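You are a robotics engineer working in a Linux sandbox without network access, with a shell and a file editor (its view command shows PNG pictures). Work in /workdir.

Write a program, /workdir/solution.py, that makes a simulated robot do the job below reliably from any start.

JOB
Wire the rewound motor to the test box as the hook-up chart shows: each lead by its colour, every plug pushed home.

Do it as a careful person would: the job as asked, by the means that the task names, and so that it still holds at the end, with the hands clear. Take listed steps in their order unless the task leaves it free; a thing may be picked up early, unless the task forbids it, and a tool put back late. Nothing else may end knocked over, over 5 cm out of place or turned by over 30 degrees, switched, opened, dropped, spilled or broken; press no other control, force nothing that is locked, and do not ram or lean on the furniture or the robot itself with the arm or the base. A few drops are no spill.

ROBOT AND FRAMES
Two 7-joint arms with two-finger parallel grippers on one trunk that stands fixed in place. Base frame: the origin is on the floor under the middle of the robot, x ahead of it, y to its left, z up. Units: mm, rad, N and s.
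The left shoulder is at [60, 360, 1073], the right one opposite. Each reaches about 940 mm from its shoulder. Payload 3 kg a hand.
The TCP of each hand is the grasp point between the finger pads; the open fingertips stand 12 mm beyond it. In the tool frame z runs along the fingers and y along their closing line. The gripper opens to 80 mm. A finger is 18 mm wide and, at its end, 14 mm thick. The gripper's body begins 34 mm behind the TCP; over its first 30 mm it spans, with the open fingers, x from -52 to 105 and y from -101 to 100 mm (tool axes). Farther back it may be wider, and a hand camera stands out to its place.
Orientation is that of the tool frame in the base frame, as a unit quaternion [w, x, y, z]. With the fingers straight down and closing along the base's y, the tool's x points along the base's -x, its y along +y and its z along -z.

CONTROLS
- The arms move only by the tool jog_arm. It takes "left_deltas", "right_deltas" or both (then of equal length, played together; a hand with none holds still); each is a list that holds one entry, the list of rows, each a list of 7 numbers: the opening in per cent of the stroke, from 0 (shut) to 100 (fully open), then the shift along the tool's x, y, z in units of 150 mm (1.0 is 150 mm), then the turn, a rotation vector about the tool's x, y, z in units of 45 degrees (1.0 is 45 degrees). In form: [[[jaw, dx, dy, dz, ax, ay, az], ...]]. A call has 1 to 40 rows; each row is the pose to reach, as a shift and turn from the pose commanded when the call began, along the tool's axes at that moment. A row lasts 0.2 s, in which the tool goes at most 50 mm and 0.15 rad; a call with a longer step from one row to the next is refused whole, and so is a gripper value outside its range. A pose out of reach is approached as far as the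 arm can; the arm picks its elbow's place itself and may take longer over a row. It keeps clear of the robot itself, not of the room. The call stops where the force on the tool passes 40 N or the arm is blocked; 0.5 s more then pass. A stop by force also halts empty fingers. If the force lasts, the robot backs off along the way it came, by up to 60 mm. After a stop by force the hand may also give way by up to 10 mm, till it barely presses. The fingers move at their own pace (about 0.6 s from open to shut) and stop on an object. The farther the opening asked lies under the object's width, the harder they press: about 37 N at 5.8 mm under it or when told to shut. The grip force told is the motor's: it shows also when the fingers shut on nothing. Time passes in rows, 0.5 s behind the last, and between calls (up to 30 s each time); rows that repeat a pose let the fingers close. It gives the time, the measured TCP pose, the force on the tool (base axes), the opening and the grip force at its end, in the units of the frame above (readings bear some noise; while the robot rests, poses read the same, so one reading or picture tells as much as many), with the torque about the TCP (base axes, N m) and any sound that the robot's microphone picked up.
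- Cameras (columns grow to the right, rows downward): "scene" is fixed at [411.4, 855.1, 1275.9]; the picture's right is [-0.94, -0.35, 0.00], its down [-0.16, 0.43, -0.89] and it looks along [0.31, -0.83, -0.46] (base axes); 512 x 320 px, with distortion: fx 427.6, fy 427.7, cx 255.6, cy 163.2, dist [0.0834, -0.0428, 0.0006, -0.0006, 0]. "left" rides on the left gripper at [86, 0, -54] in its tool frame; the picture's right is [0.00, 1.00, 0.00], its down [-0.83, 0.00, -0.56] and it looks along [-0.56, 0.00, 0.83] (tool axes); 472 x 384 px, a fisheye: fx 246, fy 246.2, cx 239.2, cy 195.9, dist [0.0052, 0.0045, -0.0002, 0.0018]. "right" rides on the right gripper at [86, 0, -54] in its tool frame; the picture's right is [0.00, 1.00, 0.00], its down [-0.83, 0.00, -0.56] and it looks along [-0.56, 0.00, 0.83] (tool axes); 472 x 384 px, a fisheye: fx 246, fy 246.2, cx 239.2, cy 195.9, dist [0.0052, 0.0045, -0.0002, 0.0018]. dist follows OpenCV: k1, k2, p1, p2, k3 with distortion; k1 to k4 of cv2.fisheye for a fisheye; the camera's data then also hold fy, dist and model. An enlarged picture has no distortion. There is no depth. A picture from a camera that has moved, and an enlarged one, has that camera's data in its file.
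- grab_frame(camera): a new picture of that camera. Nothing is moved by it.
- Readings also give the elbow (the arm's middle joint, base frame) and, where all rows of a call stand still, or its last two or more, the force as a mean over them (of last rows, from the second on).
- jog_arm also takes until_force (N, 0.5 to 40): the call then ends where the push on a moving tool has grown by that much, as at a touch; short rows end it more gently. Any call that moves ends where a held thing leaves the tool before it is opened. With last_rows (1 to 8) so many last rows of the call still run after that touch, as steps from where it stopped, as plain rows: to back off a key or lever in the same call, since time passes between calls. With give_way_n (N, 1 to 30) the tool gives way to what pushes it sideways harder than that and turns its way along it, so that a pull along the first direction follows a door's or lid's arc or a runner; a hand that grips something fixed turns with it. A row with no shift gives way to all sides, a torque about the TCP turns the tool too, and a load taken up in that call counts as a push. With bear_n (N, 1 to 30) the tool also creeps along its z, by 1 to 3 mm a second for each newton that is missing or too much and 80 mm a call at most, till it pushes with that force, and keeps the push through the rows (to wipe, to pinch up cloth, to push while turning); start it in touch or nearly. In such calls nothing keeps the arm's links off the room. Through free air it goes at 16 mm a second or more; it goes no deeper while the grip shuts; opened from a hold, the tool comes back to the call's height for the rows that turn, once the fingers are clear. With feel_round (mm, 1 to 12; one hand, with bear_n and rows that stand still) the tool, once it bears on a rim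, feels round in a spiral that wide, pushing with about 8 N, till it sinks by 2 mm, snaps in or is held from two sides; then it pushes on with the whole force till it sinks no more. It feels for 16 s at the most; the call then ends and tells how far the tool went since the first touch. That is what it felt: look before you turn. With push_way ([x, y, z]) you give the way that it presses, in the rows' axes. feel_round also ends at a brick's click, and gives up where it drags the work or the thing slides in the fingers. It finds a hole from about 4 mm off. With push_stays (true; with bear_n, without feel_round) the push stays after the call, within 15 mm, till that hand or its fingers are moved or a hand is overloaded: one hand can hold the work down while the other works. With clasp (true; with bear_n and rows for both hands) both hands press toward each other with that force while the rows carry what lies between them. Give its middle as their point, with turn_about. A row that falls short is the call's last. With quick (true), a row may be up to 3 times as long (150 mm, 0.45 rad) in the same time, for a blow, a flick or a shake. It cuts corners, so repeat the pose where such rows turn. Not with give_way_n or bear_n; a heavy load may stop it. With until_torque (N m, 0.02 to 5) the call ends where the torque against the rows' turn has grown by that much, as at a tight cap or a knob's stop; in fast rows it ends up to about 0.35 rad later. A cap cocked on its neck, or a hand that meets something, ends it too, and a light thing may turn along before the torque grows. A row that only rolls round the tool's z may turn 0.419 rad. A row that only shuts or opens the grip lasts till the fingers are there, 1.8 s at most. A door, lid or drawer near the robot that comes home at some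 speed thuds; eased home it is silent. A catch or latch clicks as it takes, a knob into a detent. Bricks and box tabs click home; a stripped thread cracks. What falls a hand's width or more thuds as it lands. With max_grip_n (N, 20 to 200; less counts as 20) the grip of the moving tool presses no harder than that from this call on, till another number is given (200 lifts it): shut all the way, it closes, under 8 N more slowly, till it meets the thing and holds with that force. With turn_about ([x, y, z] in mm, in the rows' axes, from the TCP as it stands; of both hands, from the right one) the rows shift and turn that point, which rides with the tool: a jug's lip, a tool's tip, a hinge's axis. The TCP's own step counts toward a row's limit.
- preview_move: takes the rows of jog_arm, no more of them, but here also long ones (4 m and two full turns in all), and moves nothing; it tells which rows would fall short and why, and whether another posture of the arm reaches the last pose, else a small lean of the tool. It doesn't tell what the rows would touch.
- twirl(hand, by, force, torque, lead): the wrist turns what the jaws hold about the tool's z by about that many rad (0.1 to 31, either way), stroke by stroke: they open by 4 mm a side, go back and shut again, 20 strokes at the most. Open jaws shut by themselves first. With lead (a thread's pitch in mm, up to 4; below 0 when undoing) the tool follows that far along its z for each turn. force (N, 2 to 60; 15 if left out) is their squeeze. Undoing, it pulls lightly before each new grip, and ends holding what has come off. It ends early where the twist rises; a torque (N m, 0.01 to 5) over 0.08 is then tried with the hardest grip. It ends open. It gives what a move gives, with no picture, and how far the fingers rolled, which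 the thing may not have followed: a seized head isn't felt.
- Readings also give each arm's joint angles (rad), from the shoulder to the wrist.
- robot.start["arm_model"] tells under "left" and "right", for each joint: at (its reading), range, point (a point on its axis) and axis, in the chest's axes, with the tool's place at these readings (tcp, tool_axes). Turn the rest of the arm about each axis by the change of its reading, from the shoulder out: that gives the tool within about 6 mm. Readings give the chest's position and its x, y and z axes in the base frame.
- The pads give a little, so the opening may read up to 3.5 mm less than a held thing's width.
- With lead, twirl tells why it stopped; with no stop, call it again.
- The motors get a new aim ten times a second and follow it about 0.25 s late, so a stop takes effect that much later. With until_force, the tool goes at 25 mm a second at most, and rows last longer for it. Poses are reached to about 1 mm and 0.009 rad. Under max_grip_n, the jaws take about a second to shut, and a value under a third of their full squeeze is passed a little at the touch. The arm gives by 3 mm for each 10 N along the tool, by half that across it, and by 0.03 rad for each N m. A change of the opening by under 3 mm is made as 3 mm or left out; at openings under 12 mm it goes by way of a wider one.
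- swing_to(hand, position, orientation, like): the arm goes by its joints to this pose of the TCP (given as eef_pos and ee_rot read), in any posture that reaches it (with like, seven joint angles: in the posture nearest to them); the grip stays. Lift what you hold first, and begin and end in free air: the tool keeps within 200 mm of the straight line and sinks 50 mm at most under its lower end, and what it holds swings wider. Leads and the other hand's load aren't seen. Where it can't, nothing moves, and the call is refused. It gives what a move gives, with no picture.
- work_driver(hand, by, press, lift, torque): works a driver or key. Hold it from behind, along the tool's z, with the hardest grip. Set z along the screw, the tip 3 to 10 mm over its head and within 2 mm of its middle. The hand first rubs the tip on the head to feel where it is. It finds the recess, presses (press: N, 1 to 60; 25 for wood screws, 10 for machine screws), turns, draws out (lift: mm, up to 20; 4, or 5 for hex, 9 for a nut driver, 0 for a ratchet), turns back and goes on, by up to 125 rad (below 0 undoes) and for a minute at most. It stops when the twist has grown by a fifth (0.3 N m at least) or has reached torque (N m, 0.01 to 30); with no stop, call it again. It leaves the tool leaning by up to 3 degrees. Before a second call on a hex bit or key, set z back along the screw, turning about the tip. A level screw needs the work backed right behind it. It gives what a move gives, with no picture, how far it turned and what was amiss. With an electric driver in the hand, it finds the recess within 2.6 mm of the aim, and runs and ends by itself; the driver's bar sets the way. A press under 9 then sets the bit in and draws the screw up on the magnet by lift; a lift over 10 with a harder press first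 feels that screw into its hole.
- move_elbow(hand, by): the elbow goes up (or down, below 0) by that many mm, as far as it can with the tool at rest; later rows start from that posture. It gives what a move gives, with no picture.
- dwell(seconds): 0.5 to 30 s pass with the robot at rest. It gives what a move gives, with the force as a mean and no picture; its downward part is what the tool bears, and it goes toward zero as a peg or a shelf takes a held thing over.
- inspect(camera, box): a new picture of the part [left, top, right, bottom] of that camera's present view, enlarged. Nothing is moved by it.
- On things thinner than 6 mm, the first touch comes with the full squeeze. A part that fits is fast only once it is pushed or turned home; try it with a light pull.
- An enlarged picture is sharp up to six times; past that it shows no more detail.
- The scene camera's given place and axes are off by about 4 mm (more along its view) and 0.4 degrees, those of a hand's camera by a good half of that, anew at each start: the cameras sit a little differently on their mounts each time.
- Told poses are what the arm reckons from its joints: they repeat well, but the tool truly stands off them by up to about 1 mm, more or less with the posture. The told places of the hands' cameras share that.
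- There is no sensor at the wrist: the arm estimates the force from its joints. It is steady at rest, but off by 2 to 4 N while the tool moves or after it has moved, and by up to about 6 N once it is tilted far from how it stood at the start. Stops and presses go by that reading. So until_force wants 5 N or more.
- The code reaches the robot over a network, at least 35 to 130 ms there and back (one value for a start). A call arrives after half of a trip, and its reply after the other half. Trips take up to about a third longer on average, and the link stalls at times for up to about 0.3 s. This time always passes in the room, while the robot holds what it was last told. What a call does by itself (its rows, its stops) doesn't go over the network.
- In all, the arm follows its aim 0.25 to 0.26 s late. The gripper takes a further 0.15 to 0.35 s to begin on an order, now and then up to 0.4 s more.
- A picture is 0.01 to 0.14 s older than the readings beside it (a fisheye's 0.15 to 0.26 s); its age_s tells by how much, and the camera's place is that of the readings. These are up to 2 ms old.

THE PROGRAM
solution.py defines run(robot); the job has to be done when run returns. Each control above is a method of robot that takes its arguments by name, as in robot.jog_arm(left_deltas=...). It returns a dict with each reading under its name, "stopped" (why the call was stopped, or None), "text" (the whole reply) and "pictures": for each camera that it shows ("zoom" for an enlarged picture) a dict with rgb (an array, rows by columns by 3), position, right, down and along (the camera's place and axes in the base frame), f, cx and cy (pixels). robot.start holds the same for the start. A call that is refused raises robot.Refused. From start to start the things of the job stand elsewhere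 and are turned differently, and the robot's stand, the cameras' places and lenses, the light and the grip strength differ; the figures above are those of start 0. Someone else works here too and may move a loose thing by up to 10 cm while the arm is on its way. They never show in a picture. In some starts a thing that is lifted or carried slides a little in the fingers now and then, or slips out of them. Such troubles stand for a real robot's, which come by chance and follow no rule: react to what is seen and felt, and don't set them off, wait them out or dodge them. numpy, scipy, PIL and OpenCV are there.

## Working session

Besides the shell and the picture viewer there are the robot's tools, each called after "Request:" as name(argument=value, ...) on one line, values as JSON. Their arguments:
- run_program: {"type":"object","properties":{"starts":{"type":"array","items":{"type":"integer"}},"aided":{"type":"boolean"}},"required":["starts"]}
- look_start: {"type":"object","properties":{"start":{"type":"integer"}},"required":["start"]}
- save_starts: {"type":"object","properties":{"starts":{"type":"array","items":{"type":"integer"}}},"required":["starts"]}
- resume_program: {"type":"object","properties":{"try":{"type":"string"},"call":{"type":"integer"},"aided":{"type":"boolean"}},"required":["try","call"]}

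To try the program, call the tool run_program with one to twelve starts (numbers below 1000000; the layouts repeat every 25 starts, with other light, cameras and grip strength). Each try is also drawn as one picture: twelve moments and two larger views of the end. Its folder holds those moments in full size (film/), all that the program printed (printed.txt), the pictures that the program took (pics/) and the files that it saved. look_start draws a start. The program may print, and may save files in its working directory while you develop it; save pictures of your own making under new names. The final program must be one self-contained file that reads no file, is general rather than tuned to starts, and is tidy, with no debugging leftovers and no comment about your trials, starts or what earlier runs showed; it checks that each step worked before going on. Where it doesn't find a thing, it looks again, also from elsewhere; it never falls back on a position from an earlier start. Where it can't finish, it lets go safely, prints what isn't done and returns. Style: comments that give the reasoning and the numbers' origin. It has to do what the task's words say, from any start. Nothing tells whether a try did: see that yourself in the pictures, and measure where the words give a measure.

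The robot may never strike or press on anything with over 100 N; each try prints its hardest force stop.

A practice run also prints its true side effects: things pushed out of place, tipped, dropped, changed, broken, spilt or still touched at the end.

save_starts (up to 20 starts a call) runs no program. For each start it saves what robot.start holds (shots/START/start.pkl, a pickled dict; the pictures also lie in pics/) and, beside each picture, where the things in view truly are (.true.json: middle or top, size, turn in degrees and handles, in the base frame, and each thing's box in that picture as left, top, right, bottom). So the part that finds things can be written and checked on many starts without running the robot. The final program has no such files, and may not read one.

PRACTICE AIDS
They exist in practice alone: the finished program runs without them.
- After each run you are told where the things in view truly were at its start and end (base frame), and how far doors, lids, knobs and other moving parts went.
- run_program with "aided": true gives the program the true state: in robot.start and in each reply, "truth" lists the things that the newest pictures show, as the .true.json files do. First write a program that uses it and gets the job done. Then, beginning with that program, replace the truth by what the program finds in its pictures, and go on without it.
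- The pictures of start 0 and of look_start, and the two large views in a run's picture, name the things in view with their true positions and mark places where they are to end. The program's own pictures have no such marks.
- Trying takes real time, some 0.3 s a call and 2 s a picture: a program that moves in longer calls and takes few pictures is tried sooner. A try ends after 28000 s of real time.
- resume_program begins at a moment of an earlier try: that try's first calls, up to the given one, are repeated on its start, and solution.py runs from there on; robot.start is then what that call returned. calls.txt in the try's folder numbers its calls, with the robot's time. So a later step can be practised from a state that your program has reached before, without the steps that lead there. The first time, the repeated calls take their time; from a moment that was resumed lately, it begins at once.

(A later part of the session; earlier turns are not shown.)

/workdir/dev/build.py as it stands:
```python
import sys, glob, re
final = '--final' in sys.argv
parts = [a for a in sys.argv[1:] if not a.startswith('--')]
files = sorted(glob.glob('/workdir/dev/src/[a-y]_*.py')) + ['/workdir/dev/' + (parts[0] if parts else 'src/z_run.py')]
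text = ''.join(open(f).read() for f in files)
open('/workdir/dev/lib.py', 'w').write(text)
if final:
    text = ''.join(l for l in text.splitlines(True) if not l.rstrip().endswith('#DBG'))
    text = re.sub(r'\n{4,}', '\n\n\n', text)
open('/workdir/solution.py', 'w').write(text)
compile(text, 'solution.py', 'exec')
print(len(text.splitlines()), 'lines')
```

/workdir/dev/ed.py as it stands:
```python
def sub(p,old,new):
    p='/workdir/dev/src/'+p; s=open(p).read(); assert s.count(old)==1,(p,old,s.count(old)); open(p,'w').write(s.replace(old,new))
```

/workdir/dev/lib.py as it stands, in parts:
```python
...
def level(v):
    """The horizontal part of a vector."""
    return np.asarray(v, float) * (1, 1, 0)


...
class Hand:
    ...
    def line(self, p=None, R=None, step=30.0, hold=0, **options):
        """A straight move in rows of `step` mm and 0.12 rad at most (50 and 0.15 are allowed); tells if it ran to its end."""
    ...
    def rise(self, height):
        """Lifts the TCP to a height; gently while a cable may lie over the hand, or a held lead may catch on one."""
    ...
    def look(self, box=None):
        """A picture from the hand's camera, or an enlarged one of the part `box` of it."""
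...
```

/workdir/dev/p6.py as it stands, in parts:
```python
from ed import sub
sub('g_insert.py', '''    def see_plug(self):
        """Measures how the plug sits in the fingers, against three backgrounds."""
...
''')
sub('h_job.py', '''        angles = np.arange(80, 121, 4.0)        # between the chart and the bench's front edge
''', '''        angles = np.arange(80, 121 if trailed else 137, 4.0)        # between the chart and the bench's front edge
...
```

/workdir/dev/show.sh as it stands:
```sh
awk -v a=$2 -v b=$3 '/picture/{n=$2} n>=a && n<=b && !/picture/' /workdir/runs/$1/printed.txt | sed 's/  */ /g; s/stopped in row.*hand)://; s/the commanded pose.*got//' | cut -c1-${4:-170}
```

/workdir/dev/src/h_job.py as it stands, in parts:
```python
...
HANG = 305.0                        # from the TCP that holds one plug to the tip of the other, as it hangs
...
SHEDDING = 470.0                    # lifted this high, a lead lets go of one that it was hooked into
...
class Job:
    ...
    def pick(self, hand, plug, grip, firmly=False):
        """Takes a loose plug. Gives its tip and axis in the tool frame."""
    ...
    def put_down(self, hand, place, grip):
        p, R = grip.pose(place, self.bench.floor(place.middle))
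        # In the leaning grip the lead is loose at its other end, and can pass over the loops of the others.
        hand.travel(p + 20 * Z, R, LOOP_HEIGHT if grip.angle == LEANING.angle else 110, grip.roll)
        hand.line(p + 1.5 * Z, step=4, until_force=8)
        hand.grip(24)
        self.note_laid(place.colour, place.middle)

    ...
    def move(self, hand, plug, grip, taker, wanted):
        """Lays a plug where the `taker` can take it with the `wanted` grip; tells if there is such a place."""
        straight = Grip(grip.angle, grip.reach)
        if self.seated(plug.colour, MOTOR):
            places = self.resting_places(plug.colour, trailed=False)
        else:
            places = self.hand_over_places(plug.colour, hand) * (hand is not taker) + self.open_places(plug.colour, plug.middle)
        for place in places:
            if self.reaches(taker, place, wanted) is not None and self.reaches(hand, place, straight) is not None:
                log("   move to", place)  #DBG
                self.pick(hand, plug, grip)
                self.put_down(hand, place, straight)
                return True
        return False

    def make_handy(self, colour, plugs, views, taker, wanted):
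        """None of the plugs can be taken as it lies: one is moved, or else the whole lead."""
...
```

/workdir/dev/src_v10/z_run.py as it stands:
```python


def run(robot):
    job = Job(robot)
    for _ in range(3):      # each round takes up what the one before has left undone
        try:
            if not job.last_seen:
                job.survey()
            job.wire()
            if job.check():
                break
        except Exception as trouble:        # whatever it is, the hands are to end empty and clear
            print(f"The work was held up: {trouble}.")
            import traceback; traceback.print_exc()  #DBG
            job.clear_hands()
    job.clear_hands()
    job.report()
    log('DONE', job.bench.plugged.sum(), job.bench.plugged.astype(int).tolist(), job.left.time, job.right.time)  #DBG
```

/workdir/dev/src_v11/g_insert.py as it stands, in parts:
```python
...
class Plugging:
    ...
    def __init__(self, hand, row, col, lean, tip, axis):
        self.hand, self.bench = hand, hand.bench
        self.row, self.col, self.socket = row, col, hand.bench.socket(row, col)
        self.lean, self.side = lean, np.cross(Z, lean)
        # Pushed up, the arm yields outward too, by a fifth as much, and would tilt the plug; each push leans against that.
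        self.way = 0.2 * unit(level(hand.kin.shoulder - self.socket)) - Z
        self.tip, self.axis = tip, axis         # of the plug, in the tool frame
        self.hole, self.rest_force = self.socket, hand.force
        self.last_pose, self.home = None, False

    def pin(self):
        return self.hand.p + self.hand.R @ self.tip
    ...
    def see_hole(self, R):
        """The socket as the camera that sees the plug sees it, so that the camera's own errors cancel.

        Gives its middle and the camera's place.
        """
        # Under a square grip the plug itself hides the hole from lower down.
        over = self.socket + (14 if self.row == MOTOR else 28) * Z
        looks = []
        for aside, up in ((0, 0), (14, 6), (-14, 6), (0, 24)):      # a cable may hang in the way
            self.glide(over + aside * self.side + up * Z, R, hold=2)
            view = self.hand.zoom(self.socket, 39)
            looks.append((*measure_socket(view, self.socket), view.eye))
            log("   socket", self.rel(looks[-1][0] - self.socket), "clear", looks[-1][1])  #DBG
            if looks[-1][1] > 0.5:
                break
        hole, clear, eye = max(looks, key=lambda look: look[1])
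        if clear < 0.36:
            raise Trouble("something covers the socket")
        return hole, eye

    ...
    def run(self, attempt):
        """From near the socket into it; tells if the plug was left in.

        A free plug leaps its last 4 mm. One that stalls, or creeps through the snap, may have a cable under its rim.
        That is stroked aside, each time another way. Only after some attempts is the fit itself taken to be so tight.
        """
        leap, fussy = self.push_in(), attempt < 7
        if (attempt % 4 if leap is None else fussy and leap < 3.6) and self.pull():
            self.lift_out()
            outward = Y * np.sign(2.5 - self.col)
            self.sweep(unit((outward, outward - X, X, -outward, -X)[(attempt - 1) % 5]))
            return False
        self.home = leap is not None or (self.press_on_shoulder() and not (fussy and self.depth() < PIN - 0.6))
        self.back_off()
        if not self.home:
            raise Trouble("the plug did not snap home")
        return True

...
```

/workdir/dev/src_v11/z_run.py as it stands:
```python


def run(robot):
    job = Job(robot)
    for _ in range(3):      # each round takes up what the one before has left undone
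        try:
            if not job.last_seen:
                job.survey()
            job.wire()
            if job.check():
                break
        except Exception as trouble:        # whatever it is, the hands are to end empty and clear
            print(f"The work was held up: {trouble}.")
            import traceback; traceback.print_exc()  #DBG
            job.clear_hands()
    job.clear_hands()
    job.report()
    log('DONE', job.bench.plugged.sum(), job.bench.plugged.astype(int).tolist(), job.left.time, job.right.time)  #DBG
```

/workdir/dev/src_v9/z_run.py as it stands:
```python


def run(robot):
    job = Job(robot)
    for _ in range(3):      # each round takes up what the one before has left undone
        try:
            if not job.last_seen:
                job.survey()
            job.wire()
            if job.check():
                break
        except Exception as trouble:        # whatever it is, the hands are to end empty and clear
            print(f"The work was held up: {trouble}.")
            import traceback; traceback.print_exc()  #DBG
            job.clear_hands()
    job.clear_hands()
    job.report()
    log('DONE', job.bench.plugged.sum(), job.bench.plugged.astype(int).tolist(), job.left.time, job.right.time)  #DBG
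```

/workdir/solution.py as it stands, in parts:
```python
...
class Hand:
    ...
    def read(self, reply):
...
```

View /workdir/dev/m1.png

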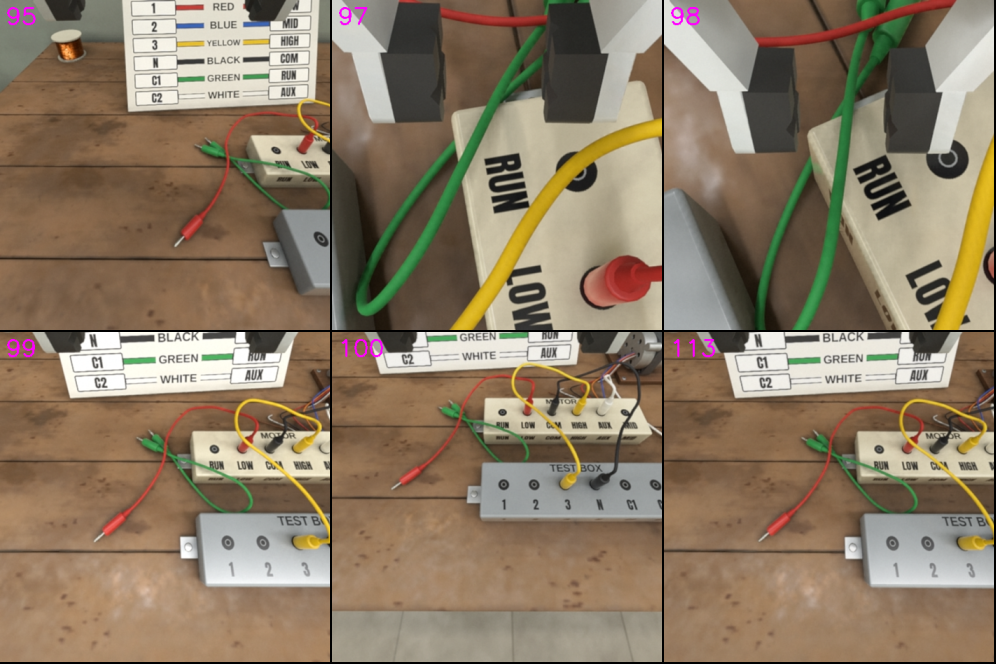

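```bash
cd /workdir/dev && python3 - <<'E'
from ed import sub
sub('h_job.py', '''                self.pick(hand, plug, grip)
                self.put_down(hand, place, straight)
''', '''                self.pick(hand, plug, grip)
                if place.middle[2] > self.bench.origin[2]:      # a lead hooked into this one would be dragged between the boxes
                    hand.rise(self.bench.table + SHEDDING)
                    hand.line(level(hand.aim) + (self.bench.table + HANG - 60) * Z, step=8)
                self.put_down(hand, place, straight)
''')
sub('g_insert.py', '''        self.last_pose, self.home = None, False
''', '''        self.last_pose, self.home = None, False
        self.crossed = False                    # whether a cable was seen across the socket
''')
sub('g_insert.py', '''        hole, clear, eye = max(looks, key=lambda look: look[1])
''', '''        hole, clear, eye = max(looks, key=lambda look: look[1])
        self.crossed = len(looks) > 1
''')
sub('g_insert.py', "fussy and leap < 3.6)", "fussy and leap < 2.9 + self.crossed)")
E
python3 build.py; W=250 ./lg2.sh 070_start259 | sed -n 4,16p; ./show.sh 070_start259 21 30 200 | grep search
```

```text
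1849 lines
[20] yellow 1 False | s [<[735 146 724] yaw -97 s 0.90>, <[777 142 724] yaw -91 s 0.86>] | move to <yellow [690 -100 764] yaw -80 s 1.00> | pick left <yellow [777 142 724] yaw -91 s 0.86> <grip -90 skew 0 open 26> | 
[24] yellow 1 False | s [<[688 -100 764] yaw -126 s 0.96>, <[701 101 724] yaw 155 s 0.90>] | pick right <yellow [688 -100 764] yaw -126 s 0.96> <grip 44 skew 30 open 38> | rest <yellow [769 104 724] yaw 120 s 1.00> way 100 lean 25.0 | IN right clear 
[33] yellow 0 False | s [<[840 50 724] yaw 108 s 0.68>] | s [<[839 50 724] yaw 108 s 0.68>] | s [] | s [] | s [] | 
    [43] ! lay again yellow 
    [43] ! heard: pop rest <yellow [723 91 724] yaw 132 s 1.00> way 112 lean 15.0 | IN right clear 0.83 misses 0 press 24 err [1.69 -0.17 -16.18] leap 5.8 reach 47.3 | 
[48] yellow 0 False | s [<[703 121 724] yaw 125 s 0.84>] | move to <yellow [709 128 724] yaw 112 s 1.00> | pick left <yellow [703 121 724] yaw 125 s 0.84> <grip -90 skew -30 open 38> | 
[52] yellow 0 False | s [<[713 127 724] yaw 120 s 0.87>] | ready left (<yellow [713 127 724] yaw 120 s 0.87>, <grip -90 skew 0 open 26>) | 
[54] yellow 0 True | s [<[713 127 724] yaw 120 s 0.87>] | pick left <yellow [713 127 724] yaw 120 s 0.87> <grip -90 skew 0 open 26> | 
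    [58] ! With the yellow lead, something lies under the fingers beside the yellow plug. 
[58] yellow 0 True | s [<[713 126 724] yaw 120 s 0.87>] | move to <yellow [665 129 724] yaw 120 s 1.00> | pick left <yellow [713 126 724] yaw 120 s 0.87> <grip 90 skew 0 open 26> | 
[63] yellow 0 True | s [<[668 125 724] yaw 115 s 0.93>] | pick left <yellow [668 125 724] yaw 115 s 0.93> <grip -90 skew 0 open 26> | IN left clear 0.65 misses 0 press 24 err [-1.56 0.6 -16.41] leap 3.7 reach 43.5 | 
[72] black 0 True | s [<[760 -306 724] yaw -132 s 0.77>] | pick right <black [760 -306 724] yaw -132 s 0.77> <grip -90 skew 0 open 26> | IN right clear 0.62 misses 0 press 26 err [-1.42 -0.11 -16.48] leap 3.41 reach 39.3 | 
    [81] ! heard: pop sweep [-0. 12. 2.] [-0. -50. 2.] | IN right clear 0.63 misses 0 press 26 err [-2.2 -0.72 -16.76] leap 4.23 reach 38.9 | 
search yellow [756.46 144.02 724.7 ] [<yellow [735.4 146.1 724.7] yaw -97 dip -0 s 0.90>, <yellow [777.5 142.5 724.7] yaw -91 dip -0 s 0.86>]
search yellow [ 690.3 -100.58 764.7 ] [<yellow [ 688.8 -100.9 764.7] yaw -126 dip -0 s 0.96>, <yellow [701.4 101.8 724.7] yaw 155 dip -0 s 0.90>]
```

```bash
cd /workdir/dev && python3 build.py --final && sed -n '1,/^# -* the arms/p' ../solution.py; awk 'length>128{print FILENAME": "NR": "length}' ../solution.py
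```

```text
1791 lines
"""Wires the motor's terminal box to the test box with six coloured leads, as the hook-up chart shows.

The hand cameras read the chart, and find the twelve sockets and the loose plugs. Of each lead, one plug is taken off
the table, carried so that the other comes to lie in the open, and pushed into the motor's box; then the other goes
into the test box. A plug counts as home once it is heard to snap, and the sockets are looked over at the end.
Whenever a step fails, what is held is put down, and the work goes on from a fresh look.

Units are mm, N and degrees (rad for joints and rotation vectors), in the base frame unless told otherwise.
The sizes of the boxes, the motor and the plugs are as measured in pictures; where they are is found each time.
"""
from contextlib import suppress
from functools import partial
from itertools import combinations

import cv2
import numpy as np
from scipy import ndimage
from scipy.optimize import linear_sum_assignment
from scipy.spatial.transform import Rotation

X, Y, Z = np.eye(3)


# ---------------------------------------------------------------- geometry

def norm(v):
    return np.linalg.norm(v, axis=-1)


def unit(v):
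    v = np.asarray(v, float)
    return v / (norm(v)[..., None] + 1e-12)


def level(v):
    """The horizontal part of a vector."""
    return np.asarray(v, float) * (1, 1, 0)


def heading(degrees):
    a = np.radians(degrees)
    return np.stack([np.cos(a), np.sin(a), np.zeros_like(a)], -1)


def turn(axis, degrees):
    return Rotation.from_rotvec(unit(axis) * np.radians(degrees)).as_matrix()


def rotvec(R):
    return Rotation.from_matrix(R).as_rotvec()


def frame(z, x):
    """The tool frame whose fingers point along z, with the camera on the side of x."""
    z = unit(z)
    x = unit(x - z * (x @ z))
    return np.column_stack([x, np.cross(z, x), z])


def ramp(value, zero, one):
    return np.clip((value - zero) / (one - zero), 0, 1)


# ---------------------------------------------------------------- the hand's shape (tool frame)

# From the robot's description; the boxes round the hand's parts are sized from pictures of it.
CAMERA = np.array([86.0, 0, -54])
CAMERA_AXES = np.array([[0, 1, 0], [-0.83, 0, -0.56], [-0.56, 0, 0.83]])     # right, down, along
FINGERTIP = 12.5


def block(x, y, z):
    """Points on the surface of a box, 11 mm apart at most, so that no plug slips between them."""
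    lines = [np.linspace(a, b, int(np.ceil(abs(b - a) / 11)) + 1) for a, b in (x, y, z)]
    points = np.stack(np.meshgrid(*lines, indexing="ij"), -1)
    shell = np.ones(points.shape[:3], bool)
    shell[1:-1, 1:-1, 1:-1] = False
    return points[shell]


FINGER = block((-9, 9), (0, 14), (-34, FINGERTIP))
FINGER[:, 1] *= 1 + 0.8 * ramp(FINGER[:, 2], 0, -25)        # 14 mm thick at its end, 25 at its root
RIGID_PARTS = [block((-21, 21), (-101, 101), (-56, -34)),                       # palm
               block((-30, 30), (-101, 101), (-105, -67)),                      # body
               block((-42, 42), (-42, 42), (-160, -116)),                       # wrist
               block((-52, -28), (-18, 18), (-80, -44)),                        # the camera's counterweight
               block((30, 75), (-5, 5), (-88, -78)),                            # its bracket
               CAMERA + block((-14, 14), (-10, 12), (-23, 0)) @ CAMERA_AXES]    # the camera


def hand_parts(opening):
    """The two fingers, then the rest of the hand."""
    finger = FINGER + (0, opening / 2, 0)
    return [finger, finger * (1, -1, 1), *RIGID_PARTS]


# ---------------------------------------------------------------- pictures

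# Colours as read from pictures, in the plane of log red/green and log blue/green, where grey lies at the origin.
WOOD = (0.25, -0.29)
# A lead's direction in that plane, and the strength of a pixel that is half lead and half background.
HUES = {"red": (-6, 0.45), "yellow": (-83, 0.64), "green": (-143, 0.28), "blue": (129, 0.24)}
COLOURS = (*HUES, "black", "white")


class View:
    """A picture of a hand camera (fisheye) or an enlarged part of it (pinhole)."""

    def __init__(self, pic, p, R, width):
        self.p, self.R, self.width = p, R, width        # how its hand stood
        self.rgb = np.ascontiguousarray(pic["rgb"])
        self.eye = np.array(pic["position"], float)
        # The axes are told with few digits; the nearest true rotation is better than they are.
        u, _, vt = np.linalg.svd(np.array([pic["right"], pic["down"], pic["along"]], float))
        self.axes = u @ vt
        self.focal = np.array([pic["f"], pic.get("fy", pic["f"])])
        self.centre = np.array([pic["cx"], pic["cy"]])
        self.fisheye = pic["dist"] if pic.get("model") == "fisheye" else None
        self.tones, self.maps, self.bench = None, {}, None

    def project(self, points):
        c = (np.asarray(points, float) - self.eye) @ self.axes.T
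        if self.fisheye is None:
            scale = 1 / np.maximum(c[..., 2], 1e-3)
        else:
            r = norm(c[..., :2]) + 1e-9
            t = np.arctan2(r, c[..., 2])
            scale = t * np.polyval([*self.fisheye[::-1], 1], t * t) / r
        return c[..., :2] * scale[..., None] * self.focal + self.centre

    def ray(self, pixel):
        a = (np.asarray(pixel, float) - self.centre) / self.focal
        if self.fisheye is None:
            return unit(np.concatenate([a, np.ones_like(a[..., :1])], -1)) @ self.axes
        t = r = norm(a)[..., None] + 1e-9
        for _ in range(5):
            t = r / np.polyval([*self.fisheye[::-1], 1], t * t)
        return np.concatenate([np.sin(t) * a / r, np.cos(t)], -1) @ self.axes

    def on_plane(self, pixel, z):
        d = self.ray(pixel)
        return self.eye + d * (z - self.eye[2]) / np.minimum(d[..., 2:], -1e-3)

    def sample(self, image, points):
        """Values of an image of this view at points in space; 0 outside it."""
        return sample(image, self.project(points))

    def colours(self):
        """Log brightness and chroma (log red/green, log blue/green), freed of exposure and colour cast."""
        if self.tones is None:
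            c = np.log(cv2.GaussianBlur(self.rgb.astype(np.float32), (0, 0), 0.7) + 8)      # 8 tames the grain in the dark
            light, chroma = c.mean(-1), c[..., [0, 2]] - c[..., [1]]
            # The bench's wood fills most of a picture that looks down, and serves as the reference;
            # the beige floor, which shows in front of the bench, is left out.
            pixels = np.stack(np.meshgrid(*(np.arange(0, n, 4) for n in light.shape[::-1])), -1)
            on_bench = self.on_plane(pixels, self.bench.table)[..., 0] > self.bench.origin[0] - 130
            some, wood = chroma[::4, ::4][on_bench], np.array(WOOD)
            for reach in (0.25, 0.15, 0.1):
                near = some[norm(some - wood) < reach]
                wood = np.median(near, 0) if len(near) else wood
            # Brightness is taken against the wood close by, since the arm casts shadows.
            weight = (norm(chroma - wood) < 0.1).astype(np.float32) + 1e-4
            around = cv2.blur(light * weight, (91, 91)) / cv2.blur(weight, (91, 91))
            self.tones = np.dstack([light - around, chroma - wood + WOOD]).astype(np.float32)
        return self.tones

    def likeness(self, colour):
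        """For each pixel, from 0 to 1, how well it fits a lead of this colour."""
        if colour not in self.maps:
            light, a, b = np.moveaxis(self.colours(), -1, 0)
            if colour in HUES:
                (cos, sin, _), half = heading(HUES[colour][0]), HUES[colour][1]
                fit = ramp(a * cos + b * sin - np.abs(b * cos - a * sin), half - 0.12, half + 0.12)
            else:       # black and white are greys, darker and lighter than the wood
                shade = ramp(light, 0.15, -0.1) if colour == "black" else ramp(light, 0.12, 0.36)
                # Along the edge of a blue thing, blue and brown mix to grey.
                fit = ramp(np.hypot(a, b), 0.29, 0.17) * shade * (1 - cv2.dilate(self.likeness("blue"), np.ones((7, 7))))
                fit = fit * self.outside(self.bench.solids, 7)       # the boxes and the motor are grey too
            own = [self.p + part @ self.R.T for part in hand_parts(self.width)[:3]]
            self.maps[colour] = (fit * self.outside(own, 9)).astype(np.float32)
        return self.maps[colour]

    def softened(self, colour, distance):
        """The likeness blurred by about 1 mm at that distance, so that a fit has one top and no plateau."""
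        key = colour, max(round(0.9 * self.focal[0] / distance), 1)
        if key not in self.maps:
            # Close up, the gloss on a plug is a stripe of another colour, up to 4 mm wide; it is filled in.
            whole = cv2.morphologyEx(self.likeness(colour), cv2.MORPH_CLOSE, np.ones((5 * key[1] - 4,) * 2))
            self.maps[key] = cv2.GaussianBlur(whole, (0, 0), key[1] - 0.3)
        return self.maps[key]

    def outside(self, solids, margin):
        """1 outside the outlines of convex solids, each given as points."""
        mask = np.ones(self.rgb.shape[:2], np.uint8)
        for points in solids:
            points = points[unit(points - self.eye) @ self.axes[2] > 0.2]
            if len(points) > 2:
                cv2.fillConvexPoly(mask, cv2.convexHull(self.project(points).astype(np.int32)), 0)
        return cv2.erode(mask, np.ones((margin, margin)))


def sample(image, pixels):
    flat = pixels.reshape(-1, 2).astype(np.float32)
    # cv2.remap takes maps of under 32768 columns, so the list is folded.
    folded = np.resize(flat, (len(flat) // 4096 + 1, min(len(flat), 4096), 2))
    out = cv2.remap(image, folded, None, cv2.INTER_LINEAR)
    return out.reshape(-1, *image.shape[2:])[:len(flat)].reshape(pixels.shape[:-1] + image.shape[2:])


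def grid(x0, x1, y0, y1, z, step):
    """Points of a horizontal plane, indexed [x, y]."""
    gx, gy = np.meshgrid(np.arange(x0, x1, step), np.arange(y0, y1, step), indexing="ij")
    return np.stack([gx, gy, np.full(gx.shape, float(z))], -1)


# ---------------------------------------------------------------- the arms
```

```bash
cd /workdir/dev && grep -v "#DBG" src/c_chart.py src/d_plugs.py -h
```

```text
# ---------------------------------------------------------------- reading the chart

# The chart has a line for each lead: a framed name of a test socket, a bar in the lead's colour, and a framed
# name of a motor socket. The boxes' labels are in the same type, so the names can be compared as pictures.

def lettering(rgb):
    """The dark word in a patch as a unit vector; centred and scaled by its own spread, so that only its shape counts."""
    light = rgb.astype(np.float32).mean(-1)
    ink = ramp(ramp(light, np.percentile(light, 80) + 1, np.percentile(light, 1)), 0.25, 1).astype(np.float32)
    m = cv2.moments(ink)
    spread = np.sqrt(np.array([m["mu20"], m["mu02"]]) / m["m00"])
    steps = np.stack(np.meshgrid(np.linspace(-2.1, 2.1, 48), np.linspace(-1.8, 1.8, 24)), -1)     # a filled bar ends at 1.7
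    word = cv2.GaussianBlur(sample(ink, np.array([m["m10"], m["m01"]]) / m["m00"] + spread * steps), (0, 0), 1.0)
    return unit((word - word.mean()).ravel())


def read_labels(view, origin, yaw):
    """The words in front of the sockets, [row, column]: between the collar and the box's edge."""
    window = -grid(12, 33, -18, 18, 0, 0.5)
    return np.array([[lettering(view.sample(view.rgb, origin + (socket + window) @ turn(Z, yaw).T)) for socket in row]
                     for row in SOCKETS])


def find_frames(rgb):
    """The map into an upright picture from (side: 0 left, 1 right; line: 0 to 5) of the twelve frames, or None."""
    light = cv2.GaussianBlur(brightness(rgb), (0, 0), 0.6)
    ink = cv2.GaussianBlur(light, (0, 0), 2) - light
    frames = []
    for faint in (0.04, 0.025, 0.06, 0.015, 0.09, 0.008):       # how dark a thin line looks depends on the camera's sharpness
        for contour in cv2.findContours((ink > faint).astype(np.uint8), cv2.RETR_LIST, cv2.CHAIN_APPROX_NONE)[0]:
            middle, sides, _ = cv2.minAreaRect(contour)
            # A frame is about three times as wide as high; as a hole in the ink, it has a positive area.
            if 12 < min(sides) < 50 and 1.8 < max(sides) / min(sides) < 4.5:
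                if cv2.contourArea(contour, True) > 0.3 * np.prod(sides) and all(norm(middle - other) > 6 for other in frames):
                    frames.append(np.array(middle))
    # Any four may be the corners; the right four put the other places on frames too. Two frames may be missing.
    places = np.float32([(side, line) for side in (0, 1) for line in range(6)])
    frames = np.float32(sorted(map(tuple, frames[:30])))
    least, best = 14, None
    for four in map(np.array, combinations(frames, 4)):
        to_picture = cv2.getPerspectiveTransform(places[[0, 5, 6, 11]], four[np.lexsort((four[:, 1], (0, 0, 1, 1)))])
        off = norm(cv2.perspectiveTransform(places[:, None], to_picture) - frames)
        misfit = np.minimum(off.min(1), 4).sum()
        if misfit < least and len(set(off.argmin(1))) >= 10:
            least, best = misfit, to_picture
    return best


def pair_off(fit):
    """For each row of a square table its own column, by the best total; and how much the least harmful swap would lose."""
    columns = linear_sum_assignment(-fit)[1]
    loss = np.diag(fit[:, columns])[:, None] - fit[:, columns]
    return columns, (loss + loss.T)[~np.eye(len(fit), dtype=bool)].min()


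def read_chart(view, labels):
    """By colour, the columns of a lead's sockets in the two rows; None unless the picture leaves no doubt."""
    rgb = np.ascontiguousarray(view.rgb[::-1, ::-1])        # the camera hangs upside down
    to_picture = find_frames(rgb)
    if to_picture is None:
        return None

    def patch(side, line, half_width, half_height):
        places = np.meshgrid(side + half_width * np.linspace(-1, 1, 72), line + half_height * np.linspace(-1, 1, 36))
        return sample(rgb, cv2.perspectiveTransform(np.stack(places, -1), to_picture))

    # Sizes are shares of the frames' spacing. A bar's colour is taken against the paper just under it.
    names = np.array([[lettering(patch(row, line, 0.1, 0.32)) for line in range(6)] for row in (TEST, MOTOR)])
    bars, paper = np.log([[patch(0.22, line + down, 0.04, 0.04).mean((0, 1)) + 8 for line in range(6)] for down in (0, 0.45)])
    tone = bars - paper
    seen = np.column_stack([tone[:, [0, 2]] - tone[:, [1]], np.maximum(tone.min(1), -1)])
    known = np.array([(*(2 * half * heading(hue)[:2]), -1) for hue, half in HUES.values()] + [(0, 0, -1), (0, 0, 0)])
    lines, sure_of_colours = pair_off(-norm(known[:, None] - seen))
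    (test, sure_of_test), (motor, sure_of_motor) = (pair_off(names[row] @ labels[row].T) for row in (TEST, MOTOR))
    if min(sure_of_colours, sure_of_test, sure_of_motor) < 0.1:      # a third of what parts the two most alike words
        return None
    return {colour: (int(test[line]), int(motor[line])) for colour, line in zip(COLOURS, lines)}


# ---------------------------------------------------------------- finding loose plugs

# A plug, measured from the tip of its pin: pin to 16 mm (4 thick), body to 46 mm (12 thick),
# tail to 56 mm (7 to 5.5 thick). A 4 mm cable, 300 mm long, follows.
PIN, BODY_END, TAIL_END = 16.0, 46.0, 56.0
BODY_MIDDLE, BODY_RADIUS = 31.0, 6.0


def probes(*groups):
    """Rows of (along, across, weight); the weight of a group is shared among its points."""
    return np.array([(s, w, weight / len(along) / len(across))
                     for weight, along, across in groups for s in along for w in across])


# The lead's colour is looked for where the weight is positive, and must be absent elsewhere.
PLUG_PROBES = probes((0.7, (18, 22, 26, 31, 36, 40, 44), (-4.3, 0, 4.3)), (0.15, (48, 51, 54), (-1.5, 1.5)),
                     (0.15, (59, 63, 67), (0,)), (-0.5, (18, 24, 31, 38, 44), (-8, 8)), (-0.2, (49, 53), (-5.3, 5.3)),
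                     (-0.25, (7, 10, 13), (-4.3, 4.3)), (-0.15, (-4, -8, -12), (0,)))
CABLE_PROBES = probes((1.0, np.linspace(19, 43, 7), (-0.7, 0.7)), (-1.0, (19, 25, 31, 37, 43), (-6, 6)))


class Plug:
    """A loose plug; or, with the cable's probes, a stretch of cable to be taken like one."""

    def __init__(self, colour, middle, axis, score=1.0, probes=PLUG_PROBES):
        self.colour, self.middle, self.axis = colour, middle, axis      # axis: toward the tip
        self.score, self.probes = score, probes

    def at(self, s):
        """The point of the axis s mm behind the tip."""
        return self.middle + self.axis * (BODY_MIDDLE - s)



def plug_score(view, colour, middles, axes, probes=PLUG_PROBES):
    """How well plugs at these poses fit a picture; 1 at best."""
    across = np.cross(axes, unit(middles - view.eye))
    s, w, weight = probes.T
    # Seen aslant, the round body's outline reaches beyond its ends.
    slant = np.sqrt(np.maximum(1 / np.maximum(norm(across), 0.4) ** 2 - 1, 0))
    beyond = np.sqrt(np.maximum(BODY_RADIUS ** 2 - w ** 2, 0)) * (np.abs(w) > 4) * np.clip((s - BODY_MIDDLE) / 15, -1, 1)
    along = BODY_MIDDLE - s - slant[:, None] * beyond
    points = middles[:, None] + axes[:, None] * along[..., None] + unit(across)[:, None] * w[:, None]
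    return view.sample(view.softened(colour, norm(middles[0] - view.eye)), points) @ weight


def climb(score, start, spread, rounds=14, count=120):
    """Seeks the highest score near `start`, by random tries whose scatter shrinks round the best."""
    rng = np.random.default_rng(0)
    best, spread = np.array(start, float), np.array(spread, float)
    cover = np.diag(spread ** 2)
    for _ in range(rounds):
        tries = rng.multivariate_normal(best, cover, count, method="cholesky")
        tries[0] = best
        top = tries[np.argsort(-score(tries))[:count // 8]]
        cover = 0.4 * cover + 0.6 * (top - best).T @ (top - best) / len(top)
        best = top[:len(top) // 2].mean(0)
    return best, float(score(best[None])[0])


def pointing(yaw, dip):
    return heading(yaw) * np.cos(np.radians(dip))[..., None] - Z * np.sin(np.radians(dip))[..., None]


def fit_plug(bench, views, colour, middle, axis, spread=3.0):
    """The pose of a loose plug near a guess, from pictures taken at different places."""
    def score(t):
        middles, axes = t[:, :3], pointing(t[:, 3], t[:, 4])
        fit = np.mean([plug_score(view, colour, middles, axes) for view in views], 0)
        # It can't sink into what it lies on, and it most likely lies flat on it. The weights
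        # are small beside a score near 1, so they decide only what the pictures leave open.
        lift = middles[:, 2] - bench.floor(middles) - BODY_RADIUS
        sunk = np.maximum(np.maximum(15 * axes[:, 2], -BODY_MIDDLE * axes[:, 2] - 4) - lift - 3, 0)
        dip = np.abs(t[:, 4])
        return fit - 0.02 * sunk - 0.04 * np.tanh(np.abs(lift) / 8) - 0.05 * np.tanh(dip / 10) - 0.001 * dip

    guess = (*middle, np.degrees(np.arctan2(axis[1], axis[0])), np.degrees(np.arcsin(-axis[2])))
    t, best = climb(score, guess, (spread, spread, spread, 6, 6))
    rest = bench.floor(t[:3]) + BODY_RADIUS
    if abs(t[2] - rest) < 8 and abs(t[4]) < 18:         # within the pictures' doubt of lying flat
        way = t[:3] - np.mean([view.eye for view in views], 0)
        t = np.array([*(t[:3] + way * (rest - t[2]) / way[2]), t[3], 0])
    return Plug(colour, t[:3], pointing(t[3], t[4]), best)


def find_plugs(bench, views, colour):
    """All loose plugs of a colour that both pictures show, the clearest first."""
    up, yaw, dip, shift = (a.ravel() for a in np.meshgrid(
        np.arange(0, 70, 8.0), np.arange(0, 360, 12.0), (0.0, 25.0, 50.0), (-6.0, 0.0, 6.0)))
    axes, guesses = pointing(yaw, dip), []
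    for view in views:
        # Plug bodies are the spots where the colour fills a disc too wide for a cable.
        x, y = bench.origin[0], view.eye[1]
        plane = grid(x - 220, x + 400, y - 380, y + 380, bench.table + BODY_RADIUS, 2.0)
        seen = view.sample(view.likeness(colour), plane)
        spot = cv2.GaussianBlur(seen, (0, 0), 2) - cv2.GaussianBlur(seen, (0, 0), 7)
        peaks = np.argwhere((spot == cv2.dilate(spot, np.ones((7, 7)))) & (spot > 0.25))
        for i, j in sorted(peaks.tolist(), key=lambda ij: -spot[ij[0], ij[1]])[:30]:
            # The spot gives a ray; the height on it and the plug's direction are tried out.
            way = view.eye - plane[i, j]
            middles = plane[i, j] + way * (up / way[2])[:, None] + axes * shift[:, None]
            fit = np.mean([plug_score(v, colour, middles, axes) for v in views], 0) - 0.001 * dip
            fit -= (bench.to_seated(middles) < 14) | (bench.clearance(middles) < -3)
            for k in {fit.argmax(), (fit - dip - up).argmax()}:         # the best of all, and the best on the table
                guesses.append((fit[k], middles[k], axes[k]))
    tried, plugs = [], []
    for fit, middle, axis in sorted(guesses, key=lambda g: -g[0]):
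        if fit > 0.3 and len(tried) < 8 and all(norm(middle - p.middle) + 20 * norm(axis - p.axis) > 11 for p in tried):
            tried.append(fit_plug(bench, views, colour, middle, axis))
    for plug in sorted(tried, key=lambda p: -p.score):
        # The seated plugs and the motor's own wires have these colours too. A loop of cable fills half the probes at best.
        loose = bench.to_seated(plug.middle) > 10 and bench.clearance(plug.middle) > -3
        if plug.score > 0.66 and loose and all(norm(plug.middle - p.middle) > 13 for p in plugs):
            plugs.append(plug)
    return plugs


def find_cable(bench, views, colour):
    """Straight stretches of a colour's cable that lie flat on the table or on a box, the clearest first."""
    x, y = bench.origin[0], views[0].eye[1]
    points = grid(x - 150, x + 330, y - 330, y + 330, 0, 2.0).reshape(-1, 3)
    points[:, 2] = bench.floor(points) + 2
    seen = np.min([view.sample(view.likeness(colour), points) for view in views], 0) > 0.5
    points = points[seen & (bench.clearance(points) > 1)]
    stretches = []
    if len(points):
        middles, axes = np.repeat(points, 18, 0), np.tile(heading(np.arange(0, 180, 10.0)), (len(points), 1))
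        fit = np.min([plug_score(view, colour, middles, axes, CABLE_PROBES) for view in views], 0)
        for k in np.argsort(-fit)[:np.sum(fit > 0.4)]:
            if len(stretches) < 12 and all(norm(middles[k] - other.middle) > 30 for other in stretches):
                stretches.append(Plug(colour, middles[k], axes[k], fit[k], CABLE_PROBES))
    return stretches


def refit_plug(view, plug, floor):
    """The plug's sideways place and its direction anew, from one close picture.

    Its place lengthwise is kept: that way the picture looks aslant, which doubles the error of the camera's mount.
    But the slant shows if the plug rests on its pin, with its tail held up by the cable: then it looks shorter.
    """
    yaw, dip = np.degrees(np.arctan2(plug.axis[1], plug.axis[0])), np.degrees(np.arcsin(-plug.axis[2]))

    def score(t, slope):
        axes = pointing(yaw + t[:, 2], np.full(len(t), slope))
        # A cable fits as well anywhere along it. A slope under 12 degrees may be the camera's error, and does no harm.
        doubt = 0.003 * norm(level(t)) + 0.04 * (slope != dip) + 0.002 * abs(slope - dip)
        return plug_score(view, plug.colour, plug.middle + level(t), axes, plug.probes) - doubt

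    tries = np.stack(np.meshgrid(np.arange(-15, 16, 3.0), np.arange(-15, 16, 3.0), np.arange(-20, 21, 10.0)), -1).reshape(-1, 3)
    start = tries[score(tries, dip).argmax()]
    slopes = (dip, 15.0, 20.0, 25.0, 30.0) if plug.probes is PLUG_PROBES else (dip,)
    t, best, slope = max(((*climb(lambda t: score(t, s), start, (2, 2, 5)), s) for s in slopes), key=lambda fit: fit[1])
    across, axis = heading(yaw + t[2] + 90), pointing(yaw + t[2], slope)
    lift = max(floor + 2 - BODY_MIDDLE * axis[2] - plug.middle[2], 0) * (slope != dip)
    return Plug(plug.colour, plug.middle + across * (level(t) @ across) + lift * Z, axis, best, plug.probes)
```

```bash
cd /workdir; wc -l solution.py; grep -c DBG solution.py; python3 -c "import ast;ast.parse(open('solution.py').read())"; ls runs | tail -8
```

```text
1791 solution.py
0
068_start208
069_start186
070_start210
070_start226
070_start230
070_start233
070_start259
070_start261
```

Request:
run_program(starts=[258,236,203,207])

```text
start 258: the program ran to its end; ended at 1357 s after 705 calls; force stops 0; side effects: none; picture: runs/071_start258/film.png
truly, at the start (base frame, mm): red test lead middle [606.0, 185.0, 722.0]; red plug middle [607.0, 80.0, 726.0], turned 18.0 degrees; red plug middle [650.0, 89.0, 726.0], turned 180.0 degrees; blue test lead middle [632.0, -420.0, 723.0]; blue plug middle [635.0, -315.0, 726.0], turned 156.0 degrees; blue plug middle [677.0, -325.0, 726.0], turned 100.0 degrees; yellow test lead middle [782.0, 229.0, 724.0]; yellow plug middle [709.0, 153.0, 726.0], turned 147.0 degrees; yellow plug middle [746.0, 130.0, 726.0], turned 148.0 degrees; black test lead middle [716.0, -442.0, 723.0]; black plug middle [728.0, -338.0, 726.0], turned 151.0 degrees; black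 plug middle [769.0, -352.0, 726.0], turned -9.0 degrees; green test lead middle [858.0, 241.0, 724.0]; green plug middle [854.0, 137.0, 726.0], turned 10.0 degrees; green plug middle [898.0, 143.0, 726.0], turned 10.0 degrees; white test lead middle [876.0, -459.0, 723.0]
truly, at the end (base frame, mm): red test lead middle [787.0, 17.0, 824.0]; red plug middle [812.0, -40.0, 772.0], turned 160.0 degrees; red plug middle [697.0, 0.0, 772.0], turned -62.0 degrees; blue test lead middle [773.0, -111.0, 837.0]; blue plug middle [812.0, -200.0, 772.0], turned 19.0 degrees; blue plug middle [697.0, -40.0, 772.0], turned -81.0 degrees; yellow test lead middle [763.0, -84.0, 838.0]; yellow plug middle [812.0, -120.0, 772.0], turned 156.0 degrees; yellow plug middle [697.0, -80.0, 772.0], turned 13.0 degrees; black test lead middle [766.0, -115.0, 836.0]; black plug middle [812.0, -80.0, 772.0], turned 18.0 degrees; black plug middle [697.0, -120.0, 772.0], turned 173.0 degrees; green test lead middle [770.0, -80.0, 841.0]; green plug middle [812.0, 0.0, 772.0], turned 156.0 degrees; green plug middle [697.0, -160.0, 772.0], turned -80.0 degrees; white test lead middle [787.0, -204.0, 788.0]
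The chart asks for red from test socket 1 to motor socket 2; yellow from test socket 3 to motor socket 4; green from test socket 5 to motor socket 1; blue from test socket 2 to motor socket 6; black from test socket 4 to motor socket 3; white from test socket 6 to motor socket 5 (counted from the left).
All twelve plugs have snapped home.

start 236: the program ran to its end; ended at 1372 s after 749 calls; force stops 0; side effects: none; picture: runs/071_start236/film.png
truly, at the start (base frame, mm): red test lead middle [658.0, 232.0, 723.0]; red plug middle [616.0, 132.0, 726.0], turned -8.0 degrees; red plug middle [658.0, 131.0, 726.0], turned 145.0 degrees; blue test lead middle [608.0, -467.0, 723.0]; blue plug middle [616.0, -362.0, 726.0], turned 152.0 degrees; blue plug middle [658.0, -374.0, 726.0], turned 96.0 degrees; yellow test lead middle [735.0, 208.0, 722.0]; yellow plug middle [709.0, 106.0, 726.0], turned 4.0 degrees; yellow plug middle [753.0, 105.0, 726.0], turned 168.0 degrees; black test lead middle [731.0, -425.0, 723.0]; black plug middle [719.0, -320.0, 726.0], turned 164.0 degrees; black plug middle [763.0, -325.0, 726.0], turned 3.0 degrees; green test lead middle [752.0, 281.0, 724.0]; green plug middle [741.0, 174.0, 726.0], turned 2.0 degrees; green plug middle [790.0, 184.0, 726.0], turned 10.0 degrees; white test lead middle [876.0, -411.0, 723.0]
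truly, at the end (base frame, mm): red test lead middle [784.0, 9.0, 787.0]; red plug middle [812.0, -40.0, 772.0], turned 166.0 degrees; red plug middle [697.0, 0.0, 772.0], turned -27.0 degrees; blue test lead middle [776.0, -110.0, 829.0]; blue plug middle [812.0, -200.0, 772.0], turned 18.0 degrees; blue plug middle [697.0, -40.0, 772.0], turned -83.0 degrees; yellow test lead middle [789.0, -77.0, 798.0]; yellow plug middle [812.0, -120.0, 772.0], turned 152.0 degrees; yellow plug middle [697.0, -80.0, 772.0], turned -170.0 degrees; black test lead middle [788.0, -136.0, 800.0]; black plug middle [812.0, -80.0, 772.0], turned 17.0 degrees; black plug middle [697.0, -120.0, 772.0], turned -171.0 degrees; green test lead middle [777.0, -93.0, 840.0]; green plug middle [697.0, -160.0, 772.0], turned 130.0 degrees; green plug middle [812.0, 0.0, 772.0], turned 171.0 degrees; white test lead middle [788.0, -202.0, 789.0]
The chart asks for red from test socket 1 to motor socket 2; yellow from test socket 3 to motor socket 4; green from test socket 5 to motor socket 1; blue from test socket 2 to motor socket 6; black from test socket 4 to motor socket 3; white from test socket 6 to motor socket 5 (counted from the left).
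With the yellow lead, something lies under the fingers beside the yellow plug.
All twelve plugs have snapped home.

start 203: the program ran to its end; ended at 1266 s after 696 calls; force stops 0; side effects: none; picture: runs/071_start203/film.png
truly, at the start (base frame, mm): red test lead middle [635.0, 335.0, 722.0]; red plug middle [575.0, 248.0, 726.0], turned -17.0 degrees; red plug middle [616.0, 231.0, 726.0], turned 145.0 degrees; blue test lead middle [616.0, -315.0, 723.0]; blue plug middle [591.0, -213.0, 726.0], turned 171.0 degrees; blue plug middle [635.0, -211.0, 726.0], turned 114.0 degrees; yellow test lead middle [729.0, 335.0, 724.0]; yellow plug middle [682.0, 238.0, 726.0], turned 164.0 degrees; yellow plug middle [725.0, 231.0, 726.0], turned 164.0 degrees; black test lead middle [715.0, -303.0, 723.0]; black plug middle [679.0, -204.0, 726.0], turned 178.0 degrees; black plug middle [722.0, -198.0, 726.0], turned 17.0 degrees; green test lead middle [795.0, 345.0, 724.0]; green plug middle [770.0, 247.0, 726.0], turned -2.0 degrees; green plug middle [809.0, 237.0, 726.0], turned -4.0 degrees; white test lead middle [831.0, -344.0, 723.0]
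truly, at the end (base frame, mm): red test lead middle [740.0, 115.0, 806.0]; red plug middle [762.0, 60.0, 772.0], turned 171.0 degrees; red plug middle [647.0, 100.0, 772.0], turned -59.0 degrees; blue test lead middle [732.0, -4.0, 830.0]; blue plug middle [647.0, 60.0, 772.0], turned 44.0 degrees; blue plug middle [762.0, -100.0, 772.0], turned 28.0 degrees; yellow test lead middle [742.0, 35.0, 819.0]; yellow plug middle [762.0, -20.0, 772.0], turned 156.0 degrees; yellow plug middle [647.0, 20.0, 772.0], turned 9.0 degrees; black test lead middle [740.0, -36.0, 813.0]; black plug middle [762.0, 20.0, 772.0], turned 27.0 degrees; black plug middle [647.0, -20.0, 772.0], turned 152.0 degrees; green test lead middle [720.0, 18.0, 836.0]; green plug middle [762.0, 100.0, 772.0], turned 169.0 degrees; green plug middle [647.0, -60.0, 772.0], turned -98.0 degrees; white test lead middle [738.0, -109.0, 793.0]
The chart asks for red from test socket 1 to motor socket 2; yellow from test socket 3 to motor socket 4; green from test socket 5 to motor socket 1; blue from test socket 2 to motor socket 6; black from test socket 4 to motor socket 3; white from test socket 6 to motor socket 5 (counted from the left).
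All twelve plugs have snapped home.

start 207: the program ran to its end; ended at 1253 s after 667 calls; force stops 0; side effects: none; picture: runs/071_start207/film.png
truly, at the start (base frame, mm): red test lead middle [536.0, 359.0, 722.0]; red plug middle [571.0, 260.0, 726.0], turned -149.0 degrees; red plug middle [608.0, 282.0, 726.0], turned -150.0 degrees; blue test lead middle [574.0, -314.0, 723.0]; blue plug middle [545.0, -213.0, 726.0], turned 173.0 degrees; blue plug middle [589.0, -210.0, 726.0], turned 116.0 degrees; yellow test lead middle [742.0, 278.0, 722.0]; yellow plug middle [676.0, 197.0, 726.0], turned -23.0 degrees; yellow plug middle [715.0, 177.0, 726.0], turned 145.0 degrees; black test lead middle [675.0, -349.0, 723.0]; black plug middle [650.0, -246.0, 726.0], turned 172.0 degrees; black plug middle [694.0, -245.0, 726.0], turned 10.0 degrees; green test lead middle [892.0, 244.0, 722.0]; green plug middle [848.0, 148.0, 726.0], turned -7.0 degrees; green plug middle [891.0, 139.0, 726.0], turned 161.0 degrees; white test lead middle [794.0, -360.0, 723.0]
truly, at the end (base frame, mm): red test lead middle [737.0, 104.0, 788.0]; red plug middle [762.0, 60.0, 772.0], turned 152.0 degrees; red plug middle [647.0, 100.0, 772.0], turned -47.0 degrees; blue test lead middle [720.0, -14.0, 834.0]; blue plug middle [762.0, -100.0, 772.0], turned 25.0 degrees; blue plug middle [647.0, 60.0, 772.0], turned -81.0 degrees; yellow test lead middle [725.0, 6.0, 849.0]; yellow plug middle [762.0, -20.0, 772.0], turned 159.0 degrees; yellow plug middle [647.0, 20.0, 772.0], turned -18.0 degrees; black test lead middle [719.0, 8.0, 844.0]; black plug middle [762.0, 20.0, 772.0], turned 10.0 degrees; black plug middle [647.0, -20.0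, 772.0], turned -163.0 degrees; green test lead middle [720.0, 20.0, 833.0]; green plug middle [762.0, 100.0, 772.0], turned 147.0 degrees; green plug middle [647.0, -60.0, 772.0], turned -80.0 degrees; white test lead middle [737.0, -104.0, 788.0]
The chart asks for red from test socket 1 to motor socket 2; yellow from test socket 3 to motor socket 4; green from test socket 5 to motor socket 1; blue from test socket 2 to motor socket 6; black from test socket 4 to motor socket 3; white from test socket 6 to motor socket 5 (counted from the left).
All twelve plugs have snapped home.
```

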